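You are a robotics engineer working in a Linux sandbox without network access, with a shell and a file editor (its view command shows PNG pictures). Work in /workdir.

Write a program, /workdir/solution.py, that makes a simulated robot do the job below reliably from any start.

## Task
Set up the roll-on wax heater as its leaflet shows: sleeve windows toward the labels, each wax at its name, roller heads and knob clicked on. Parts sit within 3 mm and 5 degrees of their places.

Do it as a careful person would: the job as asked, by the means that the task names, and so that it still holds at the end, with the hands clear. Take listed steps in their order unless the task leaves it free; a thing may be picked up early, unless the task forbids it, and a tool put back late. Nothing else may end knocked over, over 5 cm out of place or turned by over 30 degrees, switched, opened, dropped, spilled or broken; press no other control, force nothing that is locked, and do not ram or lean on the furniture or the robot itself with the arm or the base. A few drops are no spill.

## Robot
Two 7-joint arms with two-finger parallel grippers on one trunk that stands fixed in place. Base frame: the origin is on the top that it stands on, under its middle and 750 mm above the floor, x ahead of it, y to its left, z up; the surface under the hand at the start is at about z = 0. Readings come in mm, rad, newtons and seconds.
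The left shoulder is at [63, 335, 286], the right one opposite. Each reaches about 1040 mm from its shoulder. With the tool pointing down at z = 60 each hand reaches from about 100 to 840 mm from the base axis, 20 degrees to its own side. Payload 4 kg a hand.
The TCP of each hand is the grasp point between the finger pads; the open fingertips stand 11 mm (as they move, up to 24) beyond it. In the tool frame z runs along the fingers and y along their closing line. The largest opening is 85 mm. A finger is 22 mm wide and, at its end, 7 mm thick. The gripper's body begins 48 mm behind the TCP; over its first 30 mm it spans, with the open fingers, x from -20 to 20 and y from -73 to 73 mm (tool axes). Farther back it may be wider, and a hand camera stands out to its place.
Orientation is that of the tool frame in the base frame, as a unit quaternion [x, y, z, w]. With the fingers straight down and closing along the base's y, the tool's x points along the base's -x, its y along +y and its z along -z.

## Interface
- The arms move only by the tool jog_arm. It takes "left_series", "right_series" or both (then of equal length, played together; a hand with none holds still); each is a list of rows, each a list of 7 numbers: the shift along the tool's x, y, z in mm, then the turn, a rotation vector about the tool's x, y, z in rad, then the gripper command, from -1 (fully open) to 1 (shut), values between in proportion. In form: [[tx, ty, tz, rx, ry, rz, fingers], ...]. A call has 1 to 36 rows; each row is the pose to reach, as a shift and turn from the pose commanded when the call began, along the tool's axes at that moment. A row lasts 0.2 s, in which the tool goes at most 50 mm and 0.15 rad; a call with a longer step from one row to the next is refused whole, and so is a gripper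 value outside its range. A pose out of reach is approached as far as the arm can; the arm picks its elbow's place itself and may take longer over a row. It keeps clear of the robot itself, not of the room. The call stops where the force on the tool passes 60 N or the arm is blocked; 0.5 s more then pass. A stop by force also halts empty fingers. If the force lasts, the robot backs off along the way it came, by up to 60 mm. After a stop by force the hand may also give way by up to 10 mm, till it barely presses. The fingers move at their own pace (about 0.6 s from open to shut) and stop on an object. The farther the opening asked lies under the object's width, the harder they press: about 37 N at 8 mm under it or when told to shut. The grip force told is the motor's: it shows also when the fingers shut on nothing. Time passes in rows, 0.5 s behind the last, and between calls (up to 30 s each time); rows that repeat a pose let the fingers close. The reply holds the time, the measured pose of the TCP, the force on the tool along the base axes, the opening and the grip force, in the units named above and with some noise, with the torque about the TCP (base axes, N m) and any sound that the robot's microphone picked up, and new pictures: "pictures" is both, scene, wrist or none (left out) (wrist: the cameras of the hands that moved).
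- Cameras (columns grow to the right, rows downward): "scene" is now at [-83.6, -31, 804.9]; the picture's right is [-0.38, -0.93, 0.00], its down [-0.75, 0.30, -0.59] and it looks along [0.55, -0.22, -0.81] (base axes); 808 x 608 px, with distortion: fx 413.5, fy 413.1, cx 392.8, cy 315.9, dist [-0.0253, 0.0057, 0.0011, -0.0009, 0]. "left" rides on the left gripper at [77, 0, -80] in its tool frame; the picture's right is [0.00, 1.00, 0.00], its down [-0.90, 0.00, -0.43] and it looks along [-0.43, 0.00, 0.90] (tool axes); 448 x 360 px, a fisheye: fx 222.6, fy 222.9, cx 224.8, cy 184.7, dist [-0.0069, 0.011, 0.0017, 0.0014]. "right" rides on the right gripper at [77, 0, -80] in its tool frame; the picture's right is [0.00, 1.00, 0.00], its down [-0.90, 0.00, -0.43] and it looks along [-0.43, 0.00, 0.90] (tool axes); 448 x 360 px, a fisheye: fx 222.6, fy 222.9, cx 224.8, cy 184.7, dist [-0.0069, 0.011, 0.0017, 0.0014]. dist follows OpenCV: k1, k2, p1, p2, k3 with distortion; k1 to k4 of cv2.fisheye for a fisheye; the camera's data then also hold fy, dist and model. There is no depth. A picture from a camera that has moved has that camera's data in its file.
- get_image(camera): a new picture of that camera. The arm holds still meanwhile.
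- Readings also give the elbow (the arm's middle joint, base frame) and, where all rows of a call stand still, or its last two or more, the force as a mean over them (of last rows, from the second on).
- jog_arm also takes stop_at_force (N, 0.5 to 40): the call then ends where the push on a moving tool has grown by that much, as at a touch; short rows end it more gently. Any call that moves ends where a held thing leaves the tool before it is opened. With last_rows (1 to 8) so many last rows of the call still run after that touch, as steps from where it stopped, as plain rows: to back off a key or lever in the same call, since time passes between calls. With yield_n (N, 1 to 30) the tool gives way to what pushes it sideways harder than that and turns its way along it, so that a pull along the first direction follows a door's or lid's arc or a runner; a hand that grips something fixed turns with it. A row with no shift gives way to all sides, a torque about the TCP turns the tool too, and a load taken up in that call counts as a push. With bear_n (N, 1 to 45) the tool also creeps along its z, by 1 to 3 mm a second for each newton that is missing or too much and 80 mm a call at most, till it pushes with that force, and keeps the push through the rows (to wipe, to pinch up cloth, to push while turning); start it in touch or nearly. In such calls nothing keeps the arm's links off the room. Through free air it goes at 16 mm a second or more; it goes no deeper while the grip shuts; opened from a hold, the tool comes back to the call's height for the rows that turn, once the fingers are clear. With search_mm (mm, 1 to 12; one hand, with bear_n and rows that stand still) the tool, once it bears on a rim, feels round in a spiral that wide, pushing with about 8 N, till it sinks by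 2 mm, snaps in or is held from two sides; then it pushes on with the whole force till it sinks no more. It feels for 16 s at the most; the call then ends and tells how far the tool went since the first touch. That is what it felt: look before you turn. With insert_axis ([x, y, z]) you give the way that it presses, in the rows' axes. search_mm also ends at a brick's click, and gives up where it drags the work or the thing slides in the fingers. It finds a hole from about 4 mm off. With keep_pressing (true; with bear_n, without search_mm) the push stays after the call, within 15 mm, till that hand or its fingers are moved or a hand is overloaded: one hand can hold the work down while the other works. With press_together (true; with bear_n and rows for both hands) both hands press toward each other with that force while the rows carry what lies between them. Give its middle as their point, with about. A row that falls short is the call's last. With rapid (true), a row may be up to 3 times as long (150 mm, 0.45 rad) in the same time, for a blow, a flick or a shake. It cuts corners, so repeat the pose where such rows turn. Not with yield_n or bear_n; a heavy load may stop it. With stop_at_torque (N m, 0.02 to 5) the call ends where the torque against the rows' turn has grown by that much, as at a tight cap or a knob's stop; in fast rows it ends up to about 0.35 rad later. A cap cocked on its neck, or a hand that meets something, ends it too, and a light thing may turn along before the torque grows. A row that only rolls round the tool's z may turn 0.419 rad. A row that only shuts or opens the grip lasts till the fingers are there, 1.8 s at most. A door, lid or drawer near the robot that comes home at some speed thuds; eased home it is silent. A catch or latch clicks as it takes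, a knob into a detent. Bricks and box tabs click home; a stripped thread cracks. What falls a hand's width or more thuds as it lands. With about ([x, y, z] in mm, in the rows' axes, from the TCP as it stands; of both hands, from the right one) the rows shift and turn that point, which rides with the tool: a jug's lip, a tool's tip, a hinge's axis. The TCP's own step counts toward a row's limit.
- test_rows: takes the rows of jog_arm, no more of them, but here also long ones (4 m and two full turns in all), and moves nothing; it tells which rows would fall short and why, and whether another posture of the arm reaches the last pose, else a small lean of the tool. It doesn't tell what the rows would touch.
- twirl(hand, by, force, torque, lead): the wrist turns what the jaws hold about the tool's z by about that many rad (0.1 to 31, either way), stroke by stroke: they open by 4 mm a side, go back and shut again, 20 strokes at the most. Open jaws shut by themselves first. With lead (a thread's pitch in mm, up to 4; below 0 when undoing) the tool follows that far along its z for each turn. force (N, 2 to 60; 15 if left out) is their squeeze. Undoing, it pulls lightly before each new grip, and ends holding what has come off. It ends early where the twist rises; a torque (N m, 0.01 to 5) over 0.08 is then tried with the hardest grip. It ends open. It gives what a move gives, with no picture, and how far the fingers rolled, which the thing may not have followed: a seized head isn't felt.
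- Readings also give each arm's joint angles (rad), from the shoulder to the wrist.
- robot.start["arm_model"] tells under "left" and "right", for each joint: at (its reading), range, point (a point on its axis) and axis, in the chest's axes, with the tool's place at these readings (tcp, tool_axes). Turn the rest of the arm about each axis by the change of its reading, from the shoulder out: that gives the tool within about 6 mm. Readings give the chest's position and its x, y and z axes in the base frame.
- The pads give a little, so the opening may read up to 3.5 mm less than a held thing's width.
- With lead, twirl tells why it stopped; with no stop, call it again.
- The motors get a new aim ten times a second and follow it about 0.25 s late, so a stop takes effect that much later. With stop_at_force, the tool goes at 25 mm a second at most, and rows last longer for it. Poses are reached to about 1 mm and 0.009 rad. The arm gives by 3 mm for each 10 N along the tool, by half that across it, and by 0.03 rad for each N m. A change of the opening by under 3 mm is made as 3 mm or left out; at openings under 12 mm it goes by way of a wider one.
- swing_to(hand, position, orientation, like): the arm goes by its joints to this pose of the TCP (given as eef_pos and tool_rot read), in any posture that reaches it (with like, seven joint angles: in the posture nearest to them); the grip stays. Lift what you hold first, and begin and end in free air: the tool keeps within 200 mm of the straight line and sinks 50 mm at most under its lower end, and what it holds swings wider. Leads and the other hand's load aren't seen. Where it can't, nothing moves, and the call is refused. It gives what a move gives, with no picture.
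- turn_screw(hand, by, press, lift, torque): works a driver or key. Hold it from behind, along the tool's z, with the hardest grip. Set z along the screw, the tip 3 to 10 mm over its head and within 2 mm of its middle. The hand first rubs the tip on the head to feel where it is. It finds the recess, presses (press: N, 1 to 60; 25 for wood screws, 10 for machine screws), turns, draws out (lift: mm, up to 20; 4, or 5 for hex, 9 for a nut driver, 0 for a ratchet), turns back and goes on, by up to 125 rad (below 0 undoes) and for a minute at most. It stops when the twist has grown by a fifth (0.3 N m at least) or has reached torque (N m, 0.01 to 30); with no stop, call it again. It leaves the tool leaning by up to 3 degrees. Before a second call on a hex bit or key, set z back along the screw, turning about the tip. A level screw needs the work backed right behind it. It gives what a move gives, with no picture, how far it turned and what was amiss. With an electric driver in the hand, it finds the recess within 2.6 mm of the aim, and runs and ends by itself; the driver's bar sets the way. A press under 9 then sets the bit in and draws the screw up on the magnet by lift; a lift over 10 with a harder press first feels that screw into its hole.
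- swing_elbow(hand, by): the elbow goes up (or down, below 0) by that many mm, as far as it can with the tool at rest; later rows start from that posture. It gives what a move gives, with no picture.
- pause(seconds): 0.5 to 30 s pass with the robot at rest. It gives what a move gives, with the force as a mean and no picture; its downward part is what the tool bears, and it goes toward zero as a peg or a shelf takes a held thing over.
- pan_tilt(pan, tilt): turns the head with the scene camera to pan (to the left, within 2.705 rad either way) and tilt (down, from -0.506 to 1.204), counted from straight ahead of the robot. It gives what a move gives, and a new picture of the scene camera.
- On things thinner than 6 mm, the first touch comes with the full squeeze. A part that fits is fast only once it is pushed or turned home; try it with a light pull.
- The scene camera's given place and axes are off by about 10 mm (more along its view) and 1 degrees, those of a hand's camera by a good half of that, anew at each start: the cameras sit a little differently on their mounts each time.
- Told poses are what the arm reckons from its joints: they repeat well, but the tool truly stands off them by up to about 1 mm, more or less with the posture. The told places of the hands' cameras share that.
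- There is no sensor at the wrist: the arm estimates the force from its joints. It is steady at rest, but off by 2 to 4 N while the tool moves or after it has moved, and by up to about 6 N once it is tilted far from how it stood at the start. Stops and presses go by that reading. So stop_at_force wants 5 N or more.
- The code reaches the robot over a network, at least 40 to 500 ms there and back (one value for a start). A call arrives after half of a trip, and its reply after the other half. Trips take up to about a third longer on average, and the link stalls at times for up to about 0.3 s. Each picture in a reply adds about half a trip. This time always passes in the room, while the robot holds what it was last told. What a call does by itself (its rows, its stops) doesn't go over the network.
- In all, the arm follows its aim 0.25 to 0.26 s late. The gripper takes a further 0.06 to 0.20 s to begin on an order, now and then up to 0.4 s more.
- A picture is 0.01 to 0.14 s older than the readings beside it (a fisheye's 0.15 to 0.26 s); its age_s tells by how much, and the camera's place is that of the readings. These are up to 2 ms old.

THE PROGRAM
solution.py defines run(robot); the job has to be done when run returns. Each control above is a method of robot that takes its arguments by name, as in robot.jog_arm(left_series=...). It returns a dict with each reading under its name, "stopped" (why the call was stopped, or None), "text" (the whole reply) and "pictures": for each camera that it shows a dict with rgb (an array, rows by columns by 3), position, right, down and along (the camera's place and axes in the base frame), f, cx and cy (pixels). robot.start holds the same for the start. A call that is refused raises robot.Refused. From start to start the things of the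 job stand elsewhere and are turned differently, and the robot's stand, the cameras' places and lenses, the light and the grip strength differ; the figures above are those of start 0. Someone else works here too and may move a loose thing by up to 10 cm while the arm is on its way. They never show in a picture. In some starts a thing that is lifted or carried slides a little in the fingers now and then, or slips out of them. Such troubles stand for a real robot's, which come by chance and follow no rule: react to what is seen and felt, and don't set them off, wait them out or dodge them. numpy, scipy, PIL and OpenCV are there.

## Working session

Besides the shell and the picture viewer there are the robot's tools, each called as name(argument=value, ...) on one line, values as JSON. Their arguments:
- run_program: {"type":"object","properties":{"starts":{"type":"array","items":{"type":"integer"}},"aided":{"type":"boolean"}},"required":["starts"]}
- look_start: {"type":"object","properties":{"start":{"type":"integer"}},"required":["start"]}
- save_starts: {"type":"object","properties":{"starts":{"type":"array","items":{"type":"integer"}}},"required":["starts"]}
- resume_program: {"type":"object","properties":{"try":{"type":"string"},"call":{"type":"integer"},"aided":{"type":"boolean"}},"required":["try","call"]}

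Start 0 reads:
time: 0.0
left_eef_pos: [459.7, -4.8, 365.8]
left_tool_rot: [0.0, 1.0, 0.0, 0.0]
left_contact_force: [0.0, 0.0, 0.0]
left_wrist_torque: [0.0, 0.0, 0.0]
left_finger_gap: 85.2
left_gripper_force: 0.1
left_joint angles: [0.565, 0.532, -0.265, 0.972, 0.134, 1.651, 2.358]
left_elbow: [242.2, 221.0, 648.9]
right_eef_pos: [389.1, -521.9, 363.8]
right_tool_rot: [0.0, 1.0, 0.0, 0.0]
right_contact_force: [0.0, 0.0, 0.0]
right_wrist_torque: [0.0, 0.0, 0.0]
right_finger_gap: 85.2
right_gripper_force: 0.0
right_joint angles: [-0.141, 0.164, 0.475, 1.511, -0.075, 1.485, -2.525]
right_elbow: [130.1, -346.1, 701.1]
chest position: [0.0, -0.1, 285.8]
chest axes: [[1.0, 0.0002, 0.0], [-0.0002, 1.0, 0.0], [0.0, 0.0, 1.0]]
head pan, tilt: [-0.386, 0.937]
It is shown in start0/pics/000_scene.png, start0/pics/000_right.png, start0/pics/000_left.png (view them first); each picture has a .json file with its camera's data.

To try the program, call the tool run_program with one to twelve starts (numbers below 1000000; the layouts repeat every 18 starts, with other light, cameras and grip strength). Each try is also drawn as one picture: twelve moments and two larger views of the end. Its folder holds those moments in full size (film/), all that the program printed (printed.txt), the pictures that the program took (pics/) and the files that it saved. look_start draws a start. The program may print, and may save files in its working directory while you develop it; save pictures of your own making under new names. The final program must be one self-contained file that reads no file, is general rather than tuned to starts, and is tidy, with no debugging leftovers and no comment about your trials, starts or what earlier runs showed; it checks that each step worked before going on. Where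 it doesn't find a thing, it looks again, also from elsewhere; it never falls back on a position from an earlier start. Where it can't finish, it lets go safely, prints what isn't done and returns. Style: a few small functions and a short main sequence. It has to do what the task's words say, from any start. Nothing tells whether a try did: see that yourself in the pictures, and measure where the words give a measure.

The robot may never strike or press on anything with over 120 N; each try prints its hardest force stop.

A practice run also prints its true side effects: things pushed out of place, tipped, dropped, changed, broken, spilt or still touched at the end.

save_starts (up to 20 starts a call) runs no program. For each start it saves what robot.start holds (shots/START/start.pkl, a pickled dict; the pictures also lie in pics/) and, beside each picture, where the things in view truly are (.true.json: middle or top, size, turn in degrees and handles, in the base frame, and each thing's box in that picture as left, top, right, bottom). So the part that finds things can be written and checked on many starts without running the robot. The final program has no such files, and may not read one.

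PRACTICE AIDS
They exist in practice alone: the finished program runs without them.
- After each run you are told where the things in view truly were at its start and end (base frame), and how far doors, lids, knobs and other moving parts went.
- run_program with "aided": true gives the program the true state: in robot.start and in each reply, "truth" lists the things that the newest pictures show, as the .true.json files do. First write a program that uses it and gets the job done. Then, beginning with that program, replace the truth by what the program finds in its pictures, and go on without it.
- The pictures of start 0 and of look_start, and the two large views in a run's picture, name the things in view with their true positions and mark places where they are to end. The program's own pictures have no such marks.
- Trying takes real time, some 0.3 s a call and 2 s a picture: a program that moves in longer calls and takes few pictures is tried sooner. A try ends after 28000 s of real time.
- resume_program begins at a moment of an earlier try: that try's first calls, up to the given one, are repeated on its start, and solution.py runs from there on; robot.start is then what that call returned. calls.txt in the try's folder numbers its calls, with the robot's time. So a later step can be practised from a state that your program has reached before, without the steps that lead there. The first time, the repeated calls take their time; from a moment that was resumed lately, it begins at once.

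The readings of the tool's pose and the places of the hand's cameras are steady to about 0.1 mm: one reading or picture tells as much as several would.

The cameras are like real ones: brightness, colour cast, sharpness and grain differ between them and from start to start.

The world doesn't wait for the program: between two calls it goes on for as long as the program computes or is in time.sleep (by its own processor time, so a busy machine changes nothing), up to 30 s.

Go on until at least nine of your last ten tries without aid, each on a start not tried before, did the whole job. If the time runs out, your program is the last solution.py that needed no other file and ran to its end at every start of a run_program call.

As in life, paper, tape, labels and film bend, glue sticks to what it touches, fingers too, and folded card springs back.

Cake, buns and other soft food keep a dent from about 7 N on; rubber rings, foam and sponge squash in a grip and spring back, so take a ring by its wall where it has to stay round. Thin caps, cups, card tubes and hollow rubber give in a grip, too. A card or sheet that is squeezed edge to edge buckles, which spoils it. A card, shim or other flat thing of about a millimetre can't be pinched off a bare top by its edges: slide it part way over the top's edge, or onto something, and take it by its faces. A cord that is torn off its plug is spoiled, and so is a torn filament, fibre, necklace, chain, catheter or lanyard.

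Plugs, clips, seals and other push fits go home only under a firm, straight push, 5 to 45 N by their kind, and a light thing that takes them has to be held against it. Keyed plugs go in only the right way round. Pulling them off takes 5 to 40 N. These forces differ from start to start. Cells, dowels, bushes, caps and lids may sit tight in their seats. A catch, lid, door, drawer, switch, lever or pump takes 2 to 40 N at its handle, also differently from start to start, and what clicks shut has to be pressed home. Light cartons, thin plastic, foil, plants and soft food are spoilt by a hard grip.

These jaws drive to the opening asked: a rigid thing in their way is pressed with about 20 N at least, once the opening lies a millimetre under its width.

```bash
cd /workdir; ls -laR . | head -50; for f in start0/pics/*.json; do echo $f; cat $f; echo; done; nproc; free -g; python3 -c "import cv2, scipy, numpy; print(cv2.__version__, scipy.__version__, numpy.__version__)"
```

```text
.:
total 16
drwxr-xr-x  4 agent agent 4096 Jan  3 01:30 .
drwxr-xr-x 22 root  root  4096 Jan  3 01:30 ..
drwxr-xr-x  2 agent agent 4096 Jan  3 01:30 pics
drwxr-xr-x  3 agent agent 4096 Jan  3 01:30 start0

./pics:
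total 8
drwxr-xr-x 2 agent agent 4096 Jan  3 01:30 .
drwxr-xr-x 4 agent agent 4096 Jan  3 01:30 ..

./start0:
total 12
drwxr-xr-x 3 agent agent 4096 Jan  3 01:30 .
drwxr-xr-x 4 agent agent 4096 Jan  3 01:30 ..
drwxr-xr-x 2 agent agent 4096 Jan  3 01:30 pics

./start0/pics:
total 1260
drwxr-xr-x 2 agent agent   4096 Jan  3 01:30 .
drwxr-xr-x 3 agent agent   4096 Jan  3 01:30 ..
-rw-r--r-- 1 agent agent    264 Jan  1  1970 000_left.json
-rw-r--r-- 1 agent agent 242552 Jan  1  1970 000_left.png
-rw-r--r-- 1 agent agent    266 Jan  1  1970 000_right.json
-rw-r--r-- 1 agent agent 296134 Jan  1  1970 000_right.png
-rw-r--r-- 1 agent agent    275 Jan  1  1970 000_scene.json
-rw-r--r-- 1 agent agent 721630 Jan  1  1970 000_scene.png
start0/pics/000_left.json
{"position": [384.1, -4.5, 443.9], "right": [0.0005, 1.0, -0.0007], "down": [0.9028, -0.0001, 0.43], "along": [0.43, -0.0008, -0.9028], "f": 222.6, "cx": 224.8, "cy": 184.7, "fy": 222.9, "dist": [-0.0069, 0.011, 0.0017, 0.0014], "model": "fisheye", "age_s": 0.182}
start0/pics/000_right.json
{"position": [311.5, -521.0, 444.0], "right": [0.0, 1.0, -0.0009], "down": [0.9028, 0.0003, 0.4299], "along": [0.4299, -0.0009, -0.9028], "f": 222.6, "cx": 224.8, "cy": 184.7, "fy": 222.9, "dist": [-0.0069, 0.011, 0.0017, 0.0014], "model": "fisheye", "age_s": 0.244}
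start0/pics/000_scene.json
{"position": [-83.6, -31.0, 804.9], "right": [-0.3759, -0.9267, 0.0], "down": [-0.7466, 0.3028, -0.5923], "along": [0.5489, -0.2226, -0.8057], "f": 413.5, "cx": 392.8, "cy": 315.9, "fy": 413.1, "dist": [-0.0253, 0.0057, 0.0011, -0.0009, 0], "model": "radial", "age_s": 0.024}
2
               total        used        free      shared  buff/cache   available
Mem:               3           0           3           0           0           3
Swap:              0           0           0
4.12.0 1.16.1 2.3.5
```

View /workdir/start0/pics/000_scene.png

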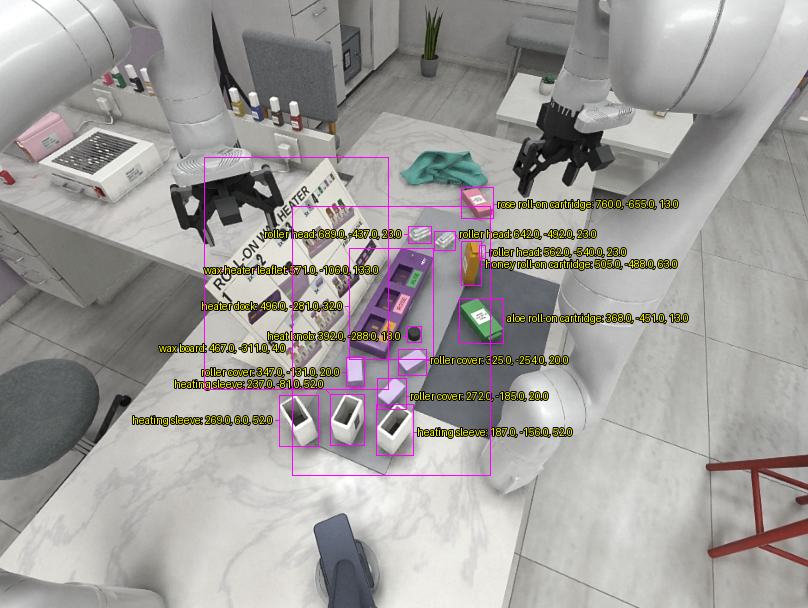

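View /workdir/start0/pics/000_right.png

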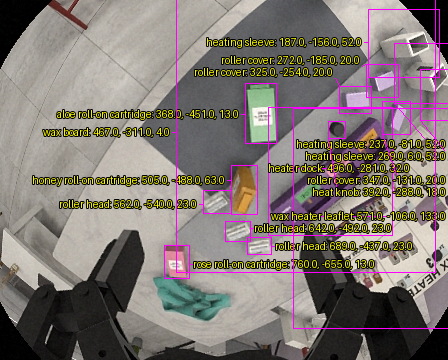

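View /workdir/start0/pics/000_left.png

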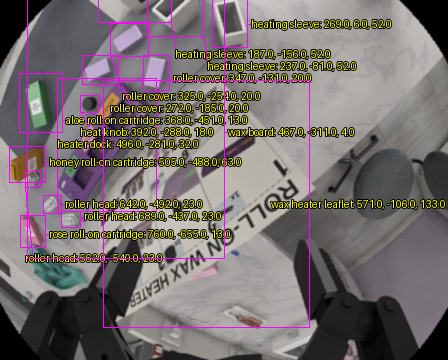

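save_starts(starts=[0,1,2,3,4,5,6,7,8,9,10,11,12,13,14,15,16,17])

```text
shots/0: start.pkl, pics/000_scene.true.json, pics/000_right.true.json, pics/000_left.true.json
shots/1: start.pkl, pics/000_scene.true.json, pics/000_right.true.json, pics/000_left.true.json
shots/2: start.pkl, pics/000_scene.true.json, pics/000_right.true.json, pics/000_left.true.json
shots/3: start.pkl, pics/000_scene.true.json, pics/000_right.true.json, pics/000_left.true.json
shots/4: start.pkl, pics/000_scene.true.json, pics/000_right.true.json, pics/000_left.true.json
shots/5: start.pkl, pics/000_scene.true.json, pics/000_right.true.json, pics/000_left.true.json
shots/6: start.pkl, pics/000_scene.true.json, pics/000_right.true.json, pics/000_left.true.json
shots/7: start.pkl, pics/000_scene.true.json, pics/000_right.true.json, pics/000_left.true.json
shots/8: start.pkl, pics/000_scene.true.json, pics/000_right.true.json, pics/000_left.true.json
shots/9: start.pkl, pics/000_scene.true.json, pics/000_right.true.json, pics/000_left.true.json
shots/10: start.pkl, pics/000_scene.true.json, pics/000_right.true.json, pics/000_left.true.json
shots/11: start.pkl, pics/000_scene.true.json, pics/000_right.true.json, pics/000_left.true.json
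shots/12: start.pkl, pics/000_scene.true.json, pics/000_right.true.json, pics/000_left.true.json
shots/13: start.pkl, pics/000_scene.true.json, pics/000_right.true.json, pics/000_left.true.json
shots/14: start.pkl, pics/000_scene.true.json, pics/000_right.true.json, pics/000_left.true.json
shots/15: start.pkl, pics/000_scene.true.json, pics/000_right.true.json, pics/000_left.true.json
shots/16: start.pkl, pics/000_scene.true.json, pics/000_right.true.json, pics/000_left.true.json
shots/17: start.pkl, pics/000_scene.true.json, pics/000_right.true.json, pics/000_left.true.json
```

```bash
cd /workdir; ls -la shots/0 shots/0/pics; cat shots/0/pics/000_scene.true.json; python3 -c "
import pickle
s=pickle.load(open('shots/0/start.pkl','rb'))
for k,v in s.items():
    if k=='pictures':
        for c,p in v.items(): print(c,{kk:(vv if kk!='rgb' else vv.shape) for kk,vv in p.items()})
    else: print(k,':',v)
"
```

```text
shots/0:
total 2404
drwxr-xr-x  3 agent agent    4096 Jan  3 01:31 .
drwxr-xr-x 20 agent agent    4096 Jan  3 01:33 ..
drwxr-xr-x  2 agent agent    4096 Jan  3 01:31 pics
-rw-r--r--  1 agent agent 2446548 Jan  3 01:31 start.pkl

shots/0/pics:
total 1228
drwxr-xr-x 2 agent agent   4096 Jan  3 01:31 .
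drwxr-xr-x 3 agent agent   4096 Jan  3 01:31 ..
-rw-r--r-- 1 agent agent    264 Jan  1  1970 000_left.json
-rw-r--r-- 1 agent agent 218919 Jan  1  1970 000_left.png
-rw-r--r-- 1 agent agent   2722 Jan  1  1970 000_left.true.json
-rw-r--r-- 1 agent agent    266 Jan  1  1970 000_right.json
-rw-r--r-- 1 agent agent 286421 Jan  1  1970 000_right.png
-rw-r--r-- 1 agent agent   2745 Jan  1  1970 000_right.true.json
-rw-r--r-- 1 agent agent    275 Jan  1  1970 000_scene.json
-rw-r--r-- 1 agent agent 714465 Jan  1  1970 000_scene.png
-rw-r--r-- 1 agent agent   2755 Jan  1  1970 000_scene.true.json
{"time_s": 0.0, "things": [{"name": "heater dock", "centre": [496.0, -281.0, 32.0], "size": [310.0, 90.0, 47.0], "yaw": -45.0, "tilt": 0, "foot_top_z": [8.0, 55.0], "box": [349, 248, 433, 359]}, {"name": "heating sleeve", "centre": [187.0, -156.0, 52.0], "size": [62.0, 38.0, 88.0], "yaw": 122.0, "tilt": 0, "foot_top_z": [8.0, 96.0], "box": [376, 404, 413, 455]}, {"name": "honey roll-on cartridge", "centre": [505.0, -488.0, 63.0], "size": [50.0, 26.0, 110.0], "yaw": -19.0, "tilt": 0, "foot_top_z": [8.0, 118.0], "box": [461, 241, 481, 285]}, {"name": "roller cover", "centre": [325.0, -254.0, 20.0], "size": [56.0, 32.0, 24.0], "yaw": 103.0, "tilt": 0, "foot_top_z": [8.0, 32.0], "box": [398, 349, 426, 375]}, {"name": "heating sleeve", "centre": [237.0, -81.0, 52.0], "size": [62.0, 38.0, 88.0], "yaw": -45.0, "tilt": 0, "foot_top_z": [8.0, 96.0], "box": [330, 394, 364, 445]}, {"name": "rose roll-on cartridge", "centre": [760.0, -655.0, 13.0], "size": [50.0, 26.0, 110.0], "yaw": -91.0, "tilt": 90, "foot_top_z": [0.0, 26.0], "box": [461, 187, 493, 218]}, {"name": "roller cover", "centre": [272.0, -185.0, 20.0], "size": [56.0, 32.0, 24.0], "yaw": -62.0, "tilt": 0, "foot_top_z": [8.0, 32.0], "box":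 [377, 378, 406, 409]}, {"name": "heating sleeve", "centre": [269.0, 6.0, 52.0], "size": [62.0, 38.0, 88.0], "yaw": -165.0, "tilt": 0, "foot_top_z": [8.0, 96.0], "box": [279, 395, 318, 446]}, {"name": "aloe roll-on cartridge", "centre": [368.0, -451.0, 13.0], "size": [50.0, 26.0, 110.0], "yaw": -84.0, "tilt": 90, "foot_top_z": [0.0, 26.0], "box": [459, 298, 503, 343]}, {"name": "roller cover", "centre": [347.0, -131.0, 20.0], "size": [56.0, 32.0, 24.0], "yaw": -16.0, "tilt": 0, "foot_top_z": [8.0, 32.0], "box": [346, 357, 364, 386]}, {"name": "roller head", "centre": [562.0, -540.0, 23.0], "size": [56.0, 32.0, 29.0], "yaw": -55.0, "tilt": 0, "foot_top_z": [8.0, 37.0], "box": [479, 245, 485, 258]}, {"name": "roller head", "centre": [642.0, -492.0, 23.0], "size": [56.0, 32.0, 29.0], "yaw": -63.0, "tilt": 0, "foot_top_z": [8.0, 37.0], "box": [434, 231, 455, 250]}, {"name": "roller head", "centre": [689.0, -437.0, 23.0], "size": [56.0, 32.0, 29.0], "yaw": -79.0, "tilt": 0, "foot_top_z": [8.0, 37.0], "box": [408, 226, 431, 243]}, {"name": "heat knob", "centre": [392.0, -288.0, 18.0], "size": [30.0, 30.0, 19.0], "yaw": 68.0, "tilt": 0, "foot_top_z": [8.0, 27.0], "box": [407, 326, 421, 342]}, {"name": "wax heater leaflet", "centre": [571.0, -106.0, 133.0], "size": [420.0, 193.0, 265.0], "yaw": -46.0, "tilt": 0, "foot_top_z": [0.0, 265.0], "box": [204, 157, 388, 389]}, {"name": "wax board", "centre": [467.0, -311.0, 4.0], "size": [760.0, 200.0, 8.0], "yaw": -45.0, "tilt": 0, "foot_top_z": [0.0, 8.0], "box": [292, 206, 490, 475]}]}stopped : None
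text : time: 0.0
left_eef_pos: [459.7, -4.8, 365.8]
left_tool_rot: [0.0, 1.0, 0.0, 0.0]
left_contact_force: [0.0, 0.0, 0.0]
left_wrist_torque: [0.0, 0.0, 0.0]
left_finger_gap: 85.2
left_gripper_force: 0.1
left_joint angles: [0.565, 0.532, -0.265, 0.972, 0.134, 1.651, 2.358]
left_elbow: [242.2, 221.0, 648.9]
right_eef_pos: [389.1, -521.9, 363.8]
right_tool_rot: [0.0, 1.0, 0.0, 0.0]
right_contact_force: [0.0, 0.0, 0.0]
right_wrist_torque: [0.0, 0.0, 0.0]
right_finger_gap: 85.2
right_gripper_force: 0.0
right_joint angles: [-0.141, 0.164, 0.475, 1.511, -0.075, 1.485, -2.525]
right_elbow: [130.1, -346.1, 701.1]
chest position: [0.0, -0.1, 285.8]
chest axes: [[1.0, 0.0002, 0.0], [-0.0002, 1.0, 0.0], [0.0, 0.0, 1.0]]
head pan, tilt: [-0.386, 0.937]
time : 0.0
left_eef_pos : [459.7, -4.8, 365.8]
left_tool_rot : [0.0, 1.0, 0.0, 0.0]
left_contact_force : [0.0, 0.0, 0.0]
left_wrist_torque : [0.0, 0.0, 0.0]
left_finger_gap : 85.2
left_gripper_force : 0.1
left_joint angles : [0.565, 0.532, -0.265, 0.972, 0.134, 1.651, 2.358]
left_elbow : [242.2, 221.0, 648.9]
right_eef_pos : [389.1, -521.9, 363.8]
right_tool_rot : [0.0, 1.0, 0.0, 0.0]
right_contact_force : [0.0, 0.0, 0.0]
right_wrist_torque : [0.0, 0.0, 0.0]
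right_finger_gap : 85.2
right_gripper_force : 0.0
right_joint angles : [-0.141, 0.164, 0.475, 1.511, -0.075, 1.485, -2.525]
right_elbow : [130.1, -346.1, 701.1]
chest position : [0.0, -0.1, 285.8]
chest axes : [[1.0, 0.0002, 0.0], [-0.0002, 1.0, 0.0], [0.0, 0.0, 1.0]]
head pan, tilt : [-0.386, 0.937]
scene {'position': array([-83.6, -31. , 804.9]), 'right': array([-0.3759, -0.9267,  0.    ]), 'down': array([-0.7466,  0.3028, -0.5923]), 'along': array([ 0.5489, -0.2226, -0.8057]), 'f': 413.5, 'cx': 392.8, 'cy': 315.9, 'fy': 413.1, 'dist': array([-0.0253,  0.0057,  0.0011, -0.0009,  0.    ]), 'model': 'radial', 'age_s': 0.024, 'rgb': (608, 808, 3)}
right {'position': array([ 311.5, -521. ,  444. ]), 'right': array([ 0.e+00,  1.e+00, -9.e-04]), 'down': array([9.028e-01, 3.000e-04, 4.299e-01]), 'along': array([ 4.299e-01, -9.000e-04, -9.028e-01]), 'f': 222.6, 'cx': 224.8, 'cy': 184.7, 'fy': 222.9, 'dist': array([-0.0069,  0.011 ,  0.0017,  0.0014]), 'model': 'fisheye', 'age_s': 0.244, 'rgb': (360, 448, 3)}
left {'position': array([384.1,  -4.5, 443.9]), 'right': array([ 5.e-04,  1.e+00, -7.e-04]), 'down': array([ 9.028e-01, -1.000e-04,  4.300e-01]), 'along': array([ 4.300e-01, -8.000e-04, -9.028e-01]), 'f': 222.6, 'cx': 224.8, 'cy': 184.7, 'fy': 222.9, 'dist': array([-0.0069,  0.011 ,  0.0017,  0.0014]), 'model': 'fisheye', 'age_s': 0.182, 'rgb': (360, 448, 3)}
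arm_model : {'left': {'at': [0.56461, 0.53302, -0.26512, 0.97197, 0.13387, 1.65143, 2.35864], 'range': [[-3.05433, 3.05433], [-2.19911, 2.19911], [-3.05433, 3.05433], [0.03491, 2.53073], [-3.05433, 3.05433], [-2.04204, 2.04204], [-3.05433, 3.05433]], 'point': [[60.0, 330.0, -128.3], [62.9, 334.5, 0.0], [156.6, 282.7, 181.2], [242.4, 221.1, 363.3], [385.1, 70.0, 380.9], [459.8, -4.6, 389.4], [459.6, -4.7, 221.9]], 'axis': [[0.0, 0.0, -1.0], [0.5351, 0.8448, 0.0], [0.4293, -0.2719, 0.8613], [0.707, 0.6945, -0.1331], [0.7062, -0.7035, 0.0804], [0.7058, 0.7085, -0.0001], [-0.0002, 0.0001, -1.0]], 'slides': [False, False, False, False, False, False, False], 'tcp': [459.6, -4.7, 79.9], 'tool_axes': [[-1.0, 0.0005, 0.0002], [0.0005, 1.0, 0.0001], [-0.0002, 0.0001, -1.0]]}, 'right': {'at': [-0.14067, 0.16354, 0.47543, 1.51111, -0.07435, 1.48545, -2.52479], 'range': [[-3.05433, 3.05433], [-2.19911, 2.19911], [-3.05433, 3.05433], [0.03491, 2.53073], [-3.05433, 3.05433], [-2.04204, 2.04204], [-3.05433, 3.05433]], 'point': [[60.0, -330.0, -128.3], [59.2, -335.3, 0.0], [92.3, -346.4, 207.6], [129.8, -346.0, 414.7], [302.8, -461.0, 396.4], [389.0, -521.9, 387.3], [389.0, -521.8, 219.9]], 'axis': [[0.0, 0.0, 1.0], [0.1401, 0.9901, 0.0], [-0.1612, 0.0228, -0.9867], [0.5718, 0.817, -0.0745], [-0.8126, 0.5765, 0.0856], [0.5786, 0.8156, -0.0006], [0.0005, 0.0003, 1.0]], 'slides': [False, False, False, False, False, False, False], 'tcp': [389.0, -521.9, 77.8], 'tool_axes': [[-1.0, 0.0002, 0.0005], [0.0002, 1.0, -0.0003], [-0.0005, -0.0003, -1.0]]}}
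```

View /workdir/shots/0/pics/000_scene.png

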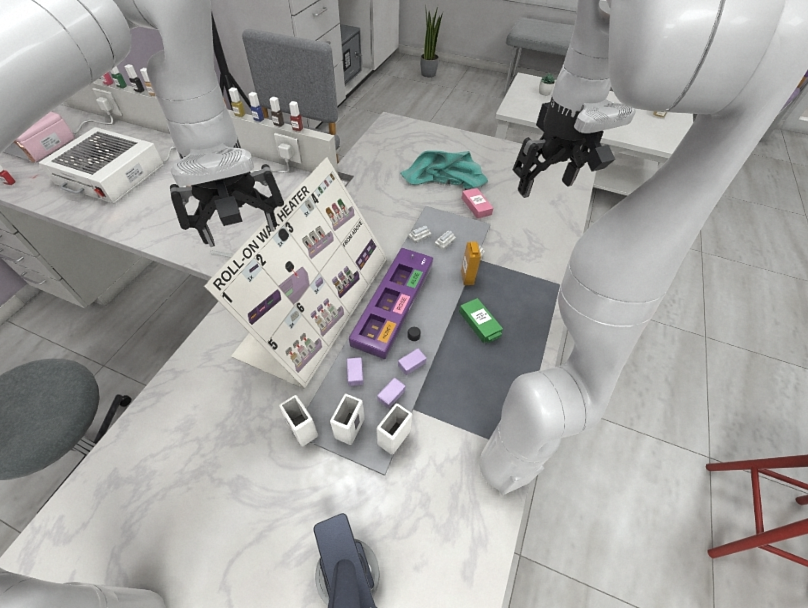

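```bash
cd /workdir; mkdir -p tmp; python3 -c "
import cv2, numpy as np
for g in range(5):
    ims=[]
    for s in range(g*4,min(g*4+4,18)):
        im=cv2.imread(f'shots/{s}/pics/000_scene.png'); cv2.putText(im,str(s),(10,40),0,1.2,(0,0,255),2); ims.append(im)
    while len(ims)<4: ims.append(ims[0]*0)
    cv2.imwrite(f'tmp/g{g}.png',np.vstack([np.hstack(ims[:2]),np.hstack(ims[2:])]))
"
python3 -c "
import json,pickle
for s in range(18):
    st=pickle.load(open(f'shots/{s}/start.pkl','rb'))
    print('== start',s, st['left_eef_pos'], st['right_eef_pos'], st['head pan, tilt'], st['pictures']['scene']['position'], st['pictures']['scene']['f'], st['pictures']['left']['f'], st['chest position'])
    t=json.load(open(f'shots/{s}/pics/000_scene.true.json'))['things']
    print('  '+'; '.join('%s %s y%d t%d'%(x['name'].replace(' roll-on cartridge','').replace('heating ','').replace('roller ','').replace('wax heater ',''),[int(v) for v in x['centre']],x['yaw'],x['tilt']) for x in sorted(t,key=lambda x:x['name'])))
"
```

```text
== start 0 [459.7, -4.8, 365.8] [389.1, -521.9, 363.8] [-0.386, 0.937] [-83.6 -31.  804.9] 413.5 222.6 [0.0, -0.1, 285.8]
  aloe [368, -451, 13] y-84 t90; heat knob [392, -288, 18] y68 t0; heater dock [496, -281, 32] y-45 t0; sleeve [187, -156, 52] y122 t0; sleeve [237, -81, 52] y-45 t0; sleeve [269, 6, 52] y-165 t0; honey [505, -488, 63] y-19 t0; cover [325, -254, 20] y103 t0; cover [272, -185, 20] y-62 t0; cover [347, -131, 20] y-16 t0; head [562, -540, 23] y-55 t0; head [642, -492, 23] y-63 t0; head [689, -437, 23] y-79 t0; rose [760, -655, 13] y-91 t90; wax board [467, -311, 4] y-45 t0; leaflet [571, -106, 133] y-46 t0
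== start 1 [537.7, -76.5, 284.9] [422.5, -424.1, 288.8] [-0.374, 1.025] [-89.3 -27.8 798. ] 398.5 222.6 [-0.0, 0.0, 286.0]
  aloe [352, -427, 17] y159 t95; heat knob [312, -275, 18] y-15 t0; heater dock [428, -215, 32] y-46 t0; sleeve [55, -162, 44] y-24 t0; sleeve [199, -47, 52] y54 t0; sleeve [219, 61, 52] y-168 t0; honey [687, -399, 63] y122 t0; cover [190, -140, 20] y-46 t0; cover [263, -100, 20] y-129 t0; cover [290, -42, 20] y-46 t0; head [474, -403, 23] y-43 t0; head [548, -406, 23] y-46 t0; head [598, -357, 23] y-46 t0; rose [611, -529, 63] y-78 t0; wax board [398, -245, 4] y-46 t0; leaflet [514, -26, 133] y-49 t0
== start 2 [459.8, -15.0, 365.4] [431.8, -454.1, 353.1] [-0.377, 0.998] [-87.5 -28.7 800. ] 425.0 222.6 [0.0, 0.0, 285.9]
  aloe [649, -480, 63] y105 t0; heat knob [266, -226, 18] y-127 t0; heater dock [426, -211, 32] y-45 t0; sleeve [80, -192, 44] y-32 t0; sleeve [202, -49, 52] y175 t0; sleeve [218, 42, 52] y-45 t0; honey [715, -426, 63] y90 t0; cover [205, -170, 20] y78 t0; cover [347, -279, 20] y9 t0; cover [295, -52, 20] y-132 t0; head [499, -449, 23] y-45 t0; head [568, -416, 23] y68 t0; head [630, -365, 23] y-37 t0; rose [476, -638, 55] y65 t0; wax board [396, -240, 4] y-45 t0; leaflet [574, -89, 133] y-45 t0
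== start 3 [458.8, -27.2, 365.3] [382.3, -520.1, 311.4] [-0.557, 0.895] [-87.7 -45.  808.3] 434.0 222.6 [0.0, -0.1, 285.8]
  aloe [731, -573, 63] y-99 t0; heat knob [364, -274, 18] y131 t0; heater dock [505, -297, 32] y-46 t0; sleeve [196, -143, 52] y-46 t0; sleeve [230, -63, 52] y-102 t0; sleeve [418, -17, 44] y-119 t0; honey [771, -508, 63] y-24 t0; cover [268, -220, 20] y-46 t0; cover [337, -186, 20] y137 t0; cover [369, -122, 20] y-46 t0; head [529, -470, 23] y118 t0; head [662, -521, 23] y103 t0; head [712, -448, 23] y-112 t0; rose [543, -663, 55] y-13 t0; wax board [475, -326, 4] y-46 t0; leaflet [682, -197, 133] y-43 t0
== start 4 [459.0, -17.2, 366.6] [510.6, -506.5, 272.6] [-0.3, 1.04] [-88.6 -22.  796.8] 418.7 222.6 [0.1, -0.1, 285.7]
  aloe [680, -431, 63] y126 t0; heat knob [221, -186, 18] y-69 t0; heater dock [451, -212, 32] y-48 t0; sleeve [58, -147, 44] y157 t0; sleeve [139, 28, 52] y-152 t0; sleeve [205, 83, 52] y-4 t0; honey [477, -378, 63] y45 t0; cover [211, -106, 20] y-141 t0; cover [313, -244, 20] y-72 t0; cover [308, -63, 20] y-124 t0; head [378, -349, 23] y-62 t0; head [548, -400, 23] y-45 t0; head [622, -338, 23] y174 t0; rose [425, -612, 55] y136 t0; wax board [396, -240, 4] y-45 t0; leaflet [527, -38, 133] y-44 t0
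== start 5 [539.7, -59.7, 291.4] [352.9, -458.3, 339.9] [-0.37, 1.077] [-93.1 -26.  794.1] 360.6 222.6 [-0.1, 0.2, 285.7]
  aloe [758, -358, 13] y-20 t90; heat knob [296, -203, 18] y-124 t0; heater dock [426, -211, 32] y-45 t0; sleeve [93, -182, 44] y14 t0; sleeve [57, 70, 19] y-129 t90; sleeve [190, 90, 52] y-92 t0; honey [461, -379, 63] y148 t0; cover [202, -102, 20] y-101 t0; cover [340, -319, 20] y98 t0; cover [315, -28, 20] y-77 t0; head [473, -476, 20] y152 t14; head [599, -401, 23] y-142 t0; head [632, -338, 23] y144 t0; rose [613, -614, 55] y-83 t0; wax board [396, -240, 4] y-45 t0; leaflet [550, -47, 133] y-46 t0
== start 6 [540.1, -60.3, 282.9] [418.3, -624.9, 280.9] [-0.51, 0.997] [-91.9 -38.2 800.1] 348.3 222.6 [0.1, 0.1, 285.8]
  aloe [619, -423, 63] y133 t0; heat knob [216, -210, 16] y-47 t31; heater dock [426, -211, 32] y-45 t0; sleeve [127, -99, 52] y56 t0; sleeve [127, -1, 52] y50 t0; sleeve [306, 39, 48] y-167 t7; honey [707, -448, 63] y102 t0; cover [353, -315, 20] y-151 t0; cover [297, -252, 20] y135 t0; cover [333, -26, 19] y52 t13; head [430, -387, 23] y150 t0; head [548, -399, 23] y-45 t0; head [598, -350, 23] y-45 t0; rose [554, -489, 63] y7 t0; wax board [396, -240, 4] y-45 t0; leaflet [603, -124, 133] y-48 t0
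== start 7 [459.1, -33.3, 366.2] [362.7, -563.3, 341.4] [-0.445, 0.991] [-89.2 -33.8 800.5] 403.0 222.6 [-0.0, -0.1, 285.7]
  aloe [592, -673, 13] y10 t90; heat knob [158, -255, 18] y0 t0; heater dock [355, -281, 32] y-45 t0; sleeve [54, -157, 52] y-15 t0; sleeve [85, -89, 52] y122 t0; sleeve [180, 30, 47] y-10 t13; honey [603, -453, 63] y149 t0; cover [117, -209, 20] y-45 t0; cover [166, -159, 20] y-45 t0; cover [216, -110, 20] y-45 t0; head [368, -511, 20] y142 t17; head [477, -470, 23] y-45 t0; head [527, -421, 23] y-45 t0; rose [379, -668, 55] y-105 t0; wax board [325, -311, 4] y-45 t0; leaflet [505, -156, 133] y-51 t0
== start 8 [460.1, -1.5, 365.5] [419.7, -647.3, 294.4] [-0.408, 1.077] [-94.  -28.5 794.2] 360.1 222.6 [0.0, -0.1, 285.7]
  aloe [281, -504, 13] y106 t90; heat knob [183, -298, 18] y-111 t0; heater dock [355, -281, 32] y-45 t0; sleeve [-5, -229, 44] y10 t0; sleeve [58, -103, 52] y72 t0; sleeve [105, 22, 51] y77 t14; honey [684, -587, 25] y-62 t90; practice nail stick [670, 62, 4] y-125 t0; cover [249, -337, 20] y18 t0; cover [173, -124, 20] y90 t0; cover [260, -107, 20] y-135 t0; head [428, -520, 23] y-45 t0; head [477, -470, 23] y-45 t0; head [527, -421, 23] y-45 t0; rose [401, -638, 25] y-149 t90; leaflet [502, -149, 133] y-44 t0
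== start 9 [456.1, -58.5, 365.7] [429.8, -477.3, 348.4] [-0.501, 0.974] [-90.  -38.2 801.9] 381.6 222.6 [-0.1, 0.1, 285.7]
  aloe [504, -459, 63] y142 t0; heat knob [359, -247, 18] y-49 t0; heater dock [496, -281, 32] y-45 t0; sleeve [194, -148, 52] y-168 t0; sleeve [237, -81, 52] y-45 t0; sleeve [360, 21, 44] y74 t0; honey [757, -522, 63] y-44 t0; cover [297, -297, 18] y37 t12; cover [271, -177, 20] y58 t0; cover [357, -110, 20] y-45 t0; head [569, -520, 23] y-45 t0; head [619, -470, 23] y-45 t0; head [695, -432, 23] y-100 t0; rose [564, -649, 55] y180 t0; wax board [467, -311, 4] y-45 t0; leaflet [680, -176, 133] y-48 t0
== start 10 [421.8, 623.1, 277.1] [373.5, 46.9, 297.1] [0.342, 0.995] [-86.3  26.2 800.3] 447.2 222.6 [-0.0, -0.0, 285.8]Traceback (most recent call last):
  File "<string>", line 7, in <module>
    print('  '+'; '.join('%s %s y%d t%d'%(x['name'].replace(' roll-on cartridge','').replace('heating ','').replace('roller ','').replace('wax heater ',''),[int(v) for v in x['centre']],x['yaw'],x['tilt']) for x in sorted(t,key=lambda x:x['name'])))
               ~~~~~~~~~^^^^^^^^^^^^^^^^^^^^^^^^^^^^^^^^^^^^^^^^^^^^^^^^^^^^^^^^^^^^^^^^^^^^^^^^^^^^^^^^^^^^^^^^^^^^^^^^^^^^^^^^^^^^^^^^^^^^^^^^^^^^^^^^^^^^^^^^^^^^^^^^^^^^^^^^^^^^^^^^^^^^^^^^^^^^^^^^^^^^^^^^^^^^^^^^^^^^^^^^^^^^^^^^^^^^^^^^^^^^^^^^
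  File "<string>", line 7, in <genexpr>
    print('  '+'; '.join('%s %s y%d t%d'%(x['name'].replace(' roll-on cartridge','').replace('heating ','').replace('roller ','').replace('wax heater ',''),[int(v) for v in x['centre']],x['yaw'],x['tilt']) for x in sorted(t,key=lambda x:x['name'])))
                                                                                                                                                                                          ~^^^^^^^
KeyError: 'yaw'
```

View /workdir/tmp/g0.png

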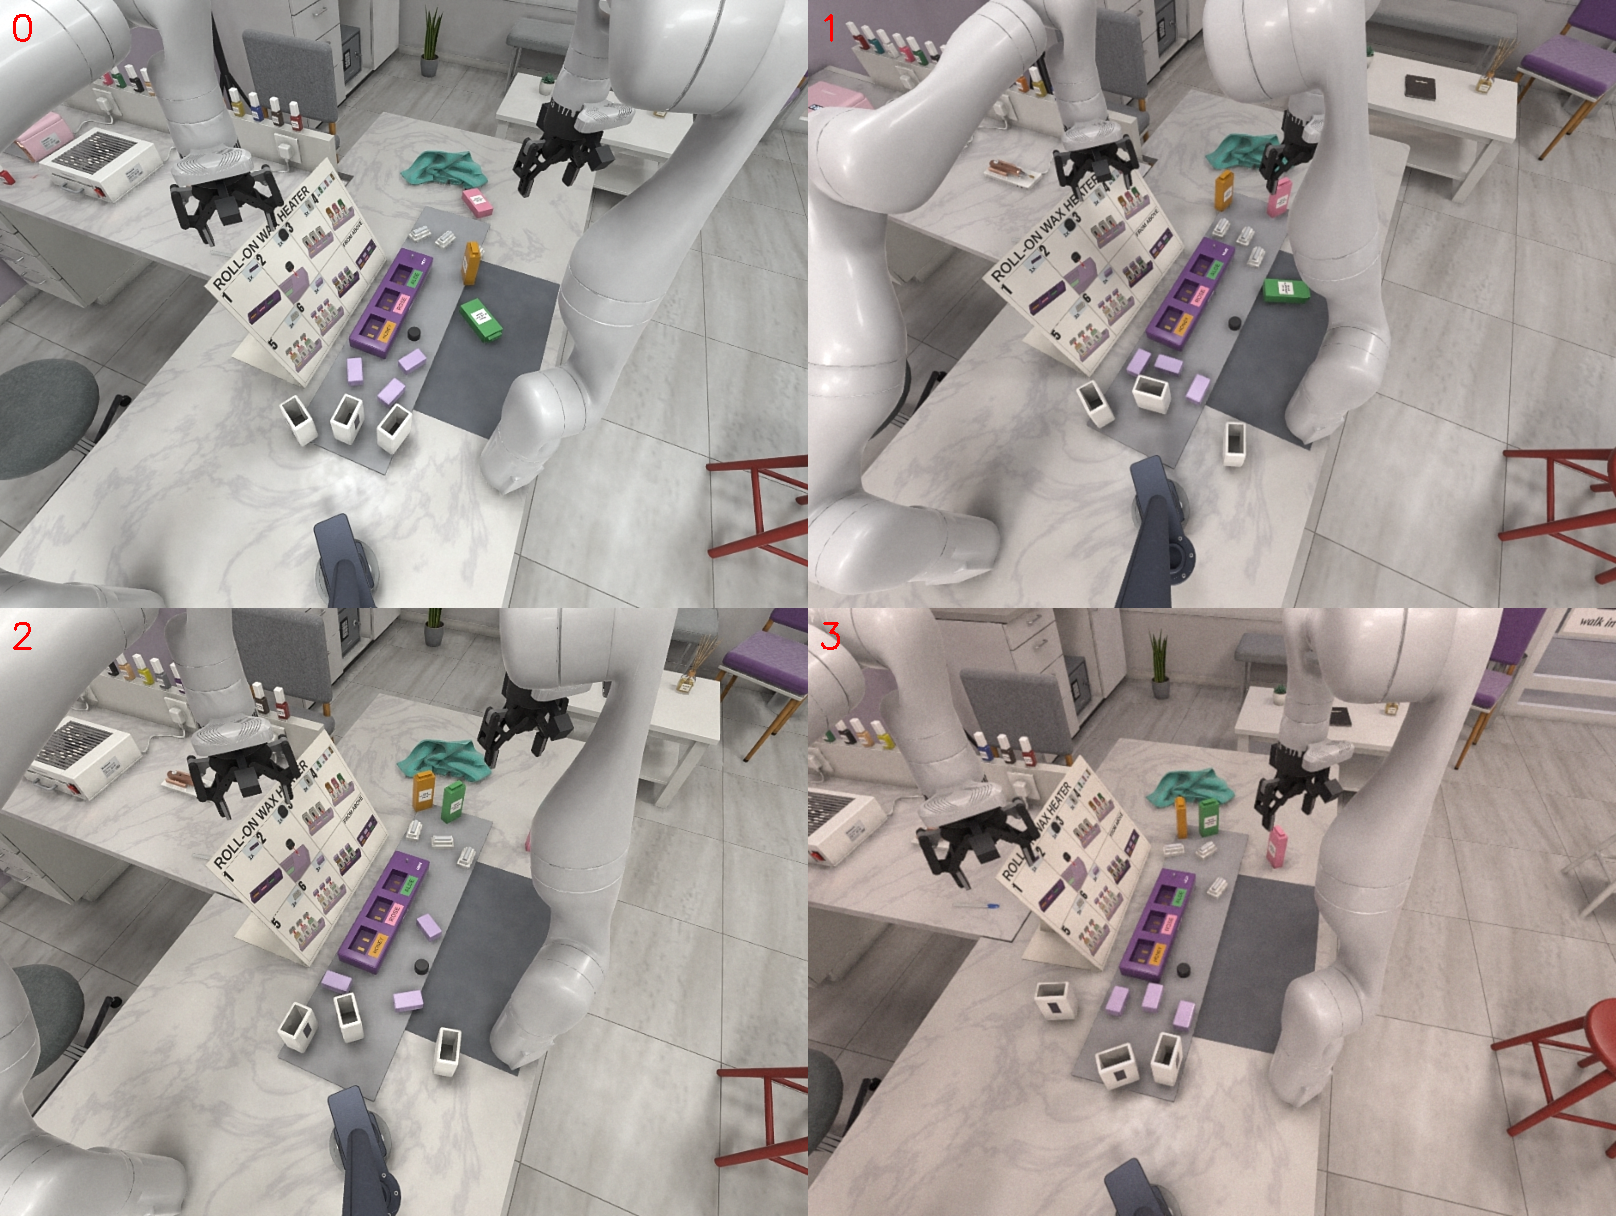

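```bash
cd /workdir; python3 -c "
import json,pickle
for s in range(10,18):
    st=pickle.load(open(f'shots/{s}/start.pkl','rb'))
    print('== start',s, st['left_eef_pos'], st['right_eef_pos'], st['head pan, tilt'], st['pictures']['scene']['position'], st['pictures']['scene']['f'], st['pictures']['left']['f'], st['chest position'])
    t=json.load(open(f'shots/{s}/pics/000_scene.true.json'))['things']
    print('  '+'; '.join('%s %s y%s t%s'%(x['name'].replace(' roll-on cartridge','').replace('heating ','').replace('roller ','').replace('wax heater ',''),[int(v) for v in x['centre']],x.get('yaw'),x.get('tilt')) for x in sorted(t,key=lambda x:x['name'])))
"
```

```text
== start 10 [421.8, 623.1, 277.1] [373.5, 46.9, 297.1] [0.342, 0.995] [-86.3  26.2 800.3] 447.2 222.6 [-0.0, -0.0, 285.8]
  aloe [210, -55, 13] y166.0 t90; client towel [143, -137, 29] yNone tNone; heat knob [453, 422, 18] y104.0 t0; heater dock [496, 281, 32] y-135.0 t0; sleeve [591, 566, 52] y-70.0 t0; sleeve [697, 541, 52] y-135.0 t0; sleeve [838, 370, 44] y-85.0 t0; honey [276, 63, 63] y1.0 t0; cover [550, 501, 20] y12.0 t0; cover [619, 470, 20] y-135.0 t0; cover [668, 421, 20] y-135.0 t0; head [349, 267, 23] y-134.0 t0; head [308, 159, 23] y-135.0 t0; head [366, 50, 20] y146.0 t11; rose [81, 165, 25] y145.0 t90; leaflet [645, 151, 133] y-138.0 t0
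== start 11 [458.8, -14.3, 365.5] [395.2, -575.1, 365.5] [-0.396, 1.007] [-88.7 -29.9 799.3] 424.1 222.6 [0.1, -0.0, 285.9]
  aloe [591, -455, 63] y92.0 t0; heat knob [139, -182, 18] y-128.0 t0; heater dock [390, -246, 32] y-45.0 t0; sleeve [79, -98, 52] y-45.0 t0; sleeve [131, -46, 52] y-45.0 t0; sleeve [288, 53, 44] y40.0 t0; honey [682, -468, 63] y65.0 t0; practice nail stick [706, 98, 4] y-125.0 t0; cover [175, -216, 20] y46.0 t0; cover [199, -262, 19] y52.0 t15; cover [300, -52, 16] y137.0 t17; head [378, -424, 23] y66.0 t0; head [513, -435, 23] y-45.0 t0; head [562, -385, 23] y-45.0 t0; rose [432, -552, 55] y100.0 t0; leaflet [534, -103, 133] y-45.0 t0
== start 12 [543.7, 15.1, 282.4] [430.2, -480.2, 314.1] [-0.408, 1.035] [-91.  -29.8 797.1] 350.5 222.6 [-0.1, -0.1, 285.9]
  aloe [426, -387, 63] y-11.0 t0; heat knob [246, -182, 18] y-66.0 t0; heater dock [426, -211, 32] y-45.0 t0; sleeve [114, -63, 52] y-45.0 t0; sleeve [117, 45, 49] y-19.0 t9; sleeve [268, 57, 49] y23.0 t10; honey [690, -446, 63] y111.0 t0; practice nail stick [741, 133, 4] y-125.0 t0; cover [229, -52, 20] y-41.0 t0; cover [327, -264, 20] y4.0 t0; cover [286, -39, 20] y-45.0 t0; head [491, -443, 23] y-99.0 t0; head [535, -386, 23] y144.0 t0; head [625, -351, 23] y-33.0 t0; rose [502, -622, 55] y78.0 t0; leaflet [549, -75, 133] y-43.0 t0
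== start 13 [537.4, -82.2, 284.8] [420.9, -513.7, 359.1] [-0.379, 0.974] [-80.  -31.8 792.8] 397.4 222.6 [-0.1, 0.1, 285.6]
  aloe [653, -488, 63] y4.0 t0; heat knob [379, -317, 18] y-94.0 t0; heater dock [467, -262, 32] y-46.0 t0; sleeve [162, -128, 52] y-73.0 t0; sleeve [229, -68, 52] y102.0 t0; sleeve [395, 99, 44] y105.0 t0; honey [830, -451, 13] y120.0 t90; cover [230, -185, 20] y-46.0 t0; cover [424, -392, 20] y-41.0 t0; cover [318, -107, 20] y-36.0 t0; head [536, -501, 23] y-46.0 t0; head [586, -453, 23] y-46.0 t0; head [636, -404, 23] y-46.0 t0; rose [475, -585, 55] y-52.0 t0; wax board [436, -291, 4] y-46.0 t0; leaflet [614, -138, 133] y-48.0 t0
== start 14 [408.5, 525.4, 287.1] [373.9, 43.1, 262.8] [0.541, 0.984] [-92.3  40.8 801.1] 369.9 222.6 [-0.1, 0.2, 285.7]
  aloe [187, -29, 17] y-19.0 t95; heat knob [491, 463, 18] y149.0 t0; heater dock [496, 282, 32] y-135.0 t0; sleeve [644, 593, 52] y-135.0 t0; sleeve [696, 541, 52] y-135.0 t0; sleeve [880, 376, 44] y-69.0 t0; honey [247, 10, 63] y-65.0 t0; cover [621, 478, 20] y39.0 t0; cover [405, 401, 19] y6.0 t13; cover [668, 421, 20] y-135.0 t0; head [356, 289, 23] y-39.0 t0; head [295, 140, 23] y-40.0 t0; head [367, 86, 23] y176.0 t0; rose [157, 197, 55] y-146.0 t0; wax board [466, 311, 4] y-135.0 t0; leaflet [670, 170, 133] y-142.0 t0
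== start 15 [458.8, -29.4, 365.4] [454.6, -551.2, 270.6] [-0.623, 0.878] [-89.9 -50.4 809.8] 343.8 222.6 [0.2, 0.0, 286.0]
  aloe [716, -526, 63] y-18.0 t0; heat knob [251, -248, 15] y-166.0 t24; heater dock [461, -246, 32] y-45.0 t0; sleeve [136, -154, 49] y54.0 t9; sleeve [173, -38, 52] y-164.0 t0; sleeve [296, 52, 47] y106.0 t14; honey [436, -384, 63] y76.0 t0; cover [354, -357, 18] y-152.0 t11; cover [229, -157, 20] y-73.0 t0; cover [353, -73, 20] y-155.0 t0; head [534, -484, 23] y-45.0 t0; head [571, -429, 23] y30.0 t0; head [689, -409, 23] y48.0 t0; rose [476, -590, 55] y-114.0 t0; wax board [431, -276, 4] y-45.0 t0; leaflet [604, -103, 133] y-45.0 t0
== start 16 [459.8, -8.7, 366.5] [405.6, -576.7, 351.0] [-0.473, 0.85] [-81.5 -40.3 812.5] 341.4 222.6 [0.1, -0.1, 285.8]
  aloe [798, -514, 63] y34.0 t0; heat knob [315, -238, 18] y-118.0 t0; heater dock [508, -289, 32] y140.0 t0; sleeve [193, -151, 52] y153.0 t0; sleeve [237, -81, 52] y-45.0 t0; sleeve [350, 119, 44] y27.0 t0; honey [755, -373, 15] y-11.0 t89; cover [258, -209, 20] y-45.0 t0; cover [392, -341, 20] y77.0 t0; cover [375, -100, 20] y-163.0 t0; head [537, -491, 23] y-138.0 t0; head [634, -498, 23] y-137.0 t0; head [668, -421, 23] y-45.0 t0; rose [519, -598, 55] y-103.0 t0; wax board [467, -311, 4] y-45.0 t0; leaflet [640, -138, 133] y-45.0 t0
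== start 17 [460.4, -6.0, 360.0] [364.5, -510.3, 364.3] [-0.461, 0.995] [-89.9 -34.8 800.2] 404.7 222.6 [-0.0, 0.1, 285.8]
  aloe [729, -534, 63] y-148.0 t0; heat knob [336, -265, 18] y-45.0 t0; heater dock [496, -281, 32] y-45.0 t0; sleeve [249, -144, 52] y135.0 t0; sleeve [190, -21, 49] y122.0 t9; sleeve [437, 91, 44] y-118.0 t0; honey [738, -456, 63] y140.0 t0; cover [272, -75, 20] y63.0 t0; cover [371, -336, 20] y-148.0 t0; cover [357, -110, 20] y-45.0 t0; head [530, -489, 23] y-142.0 t0; head [619, -470, 23] y-45.0 t0; head [668, -421, 23] y-45.0 t0; rose [459, -677, 55] y93.0 t0; wax board [467, -311, 4] y-45.0 t0; leaflet [679, -185, 133] y-43.0 t0
```

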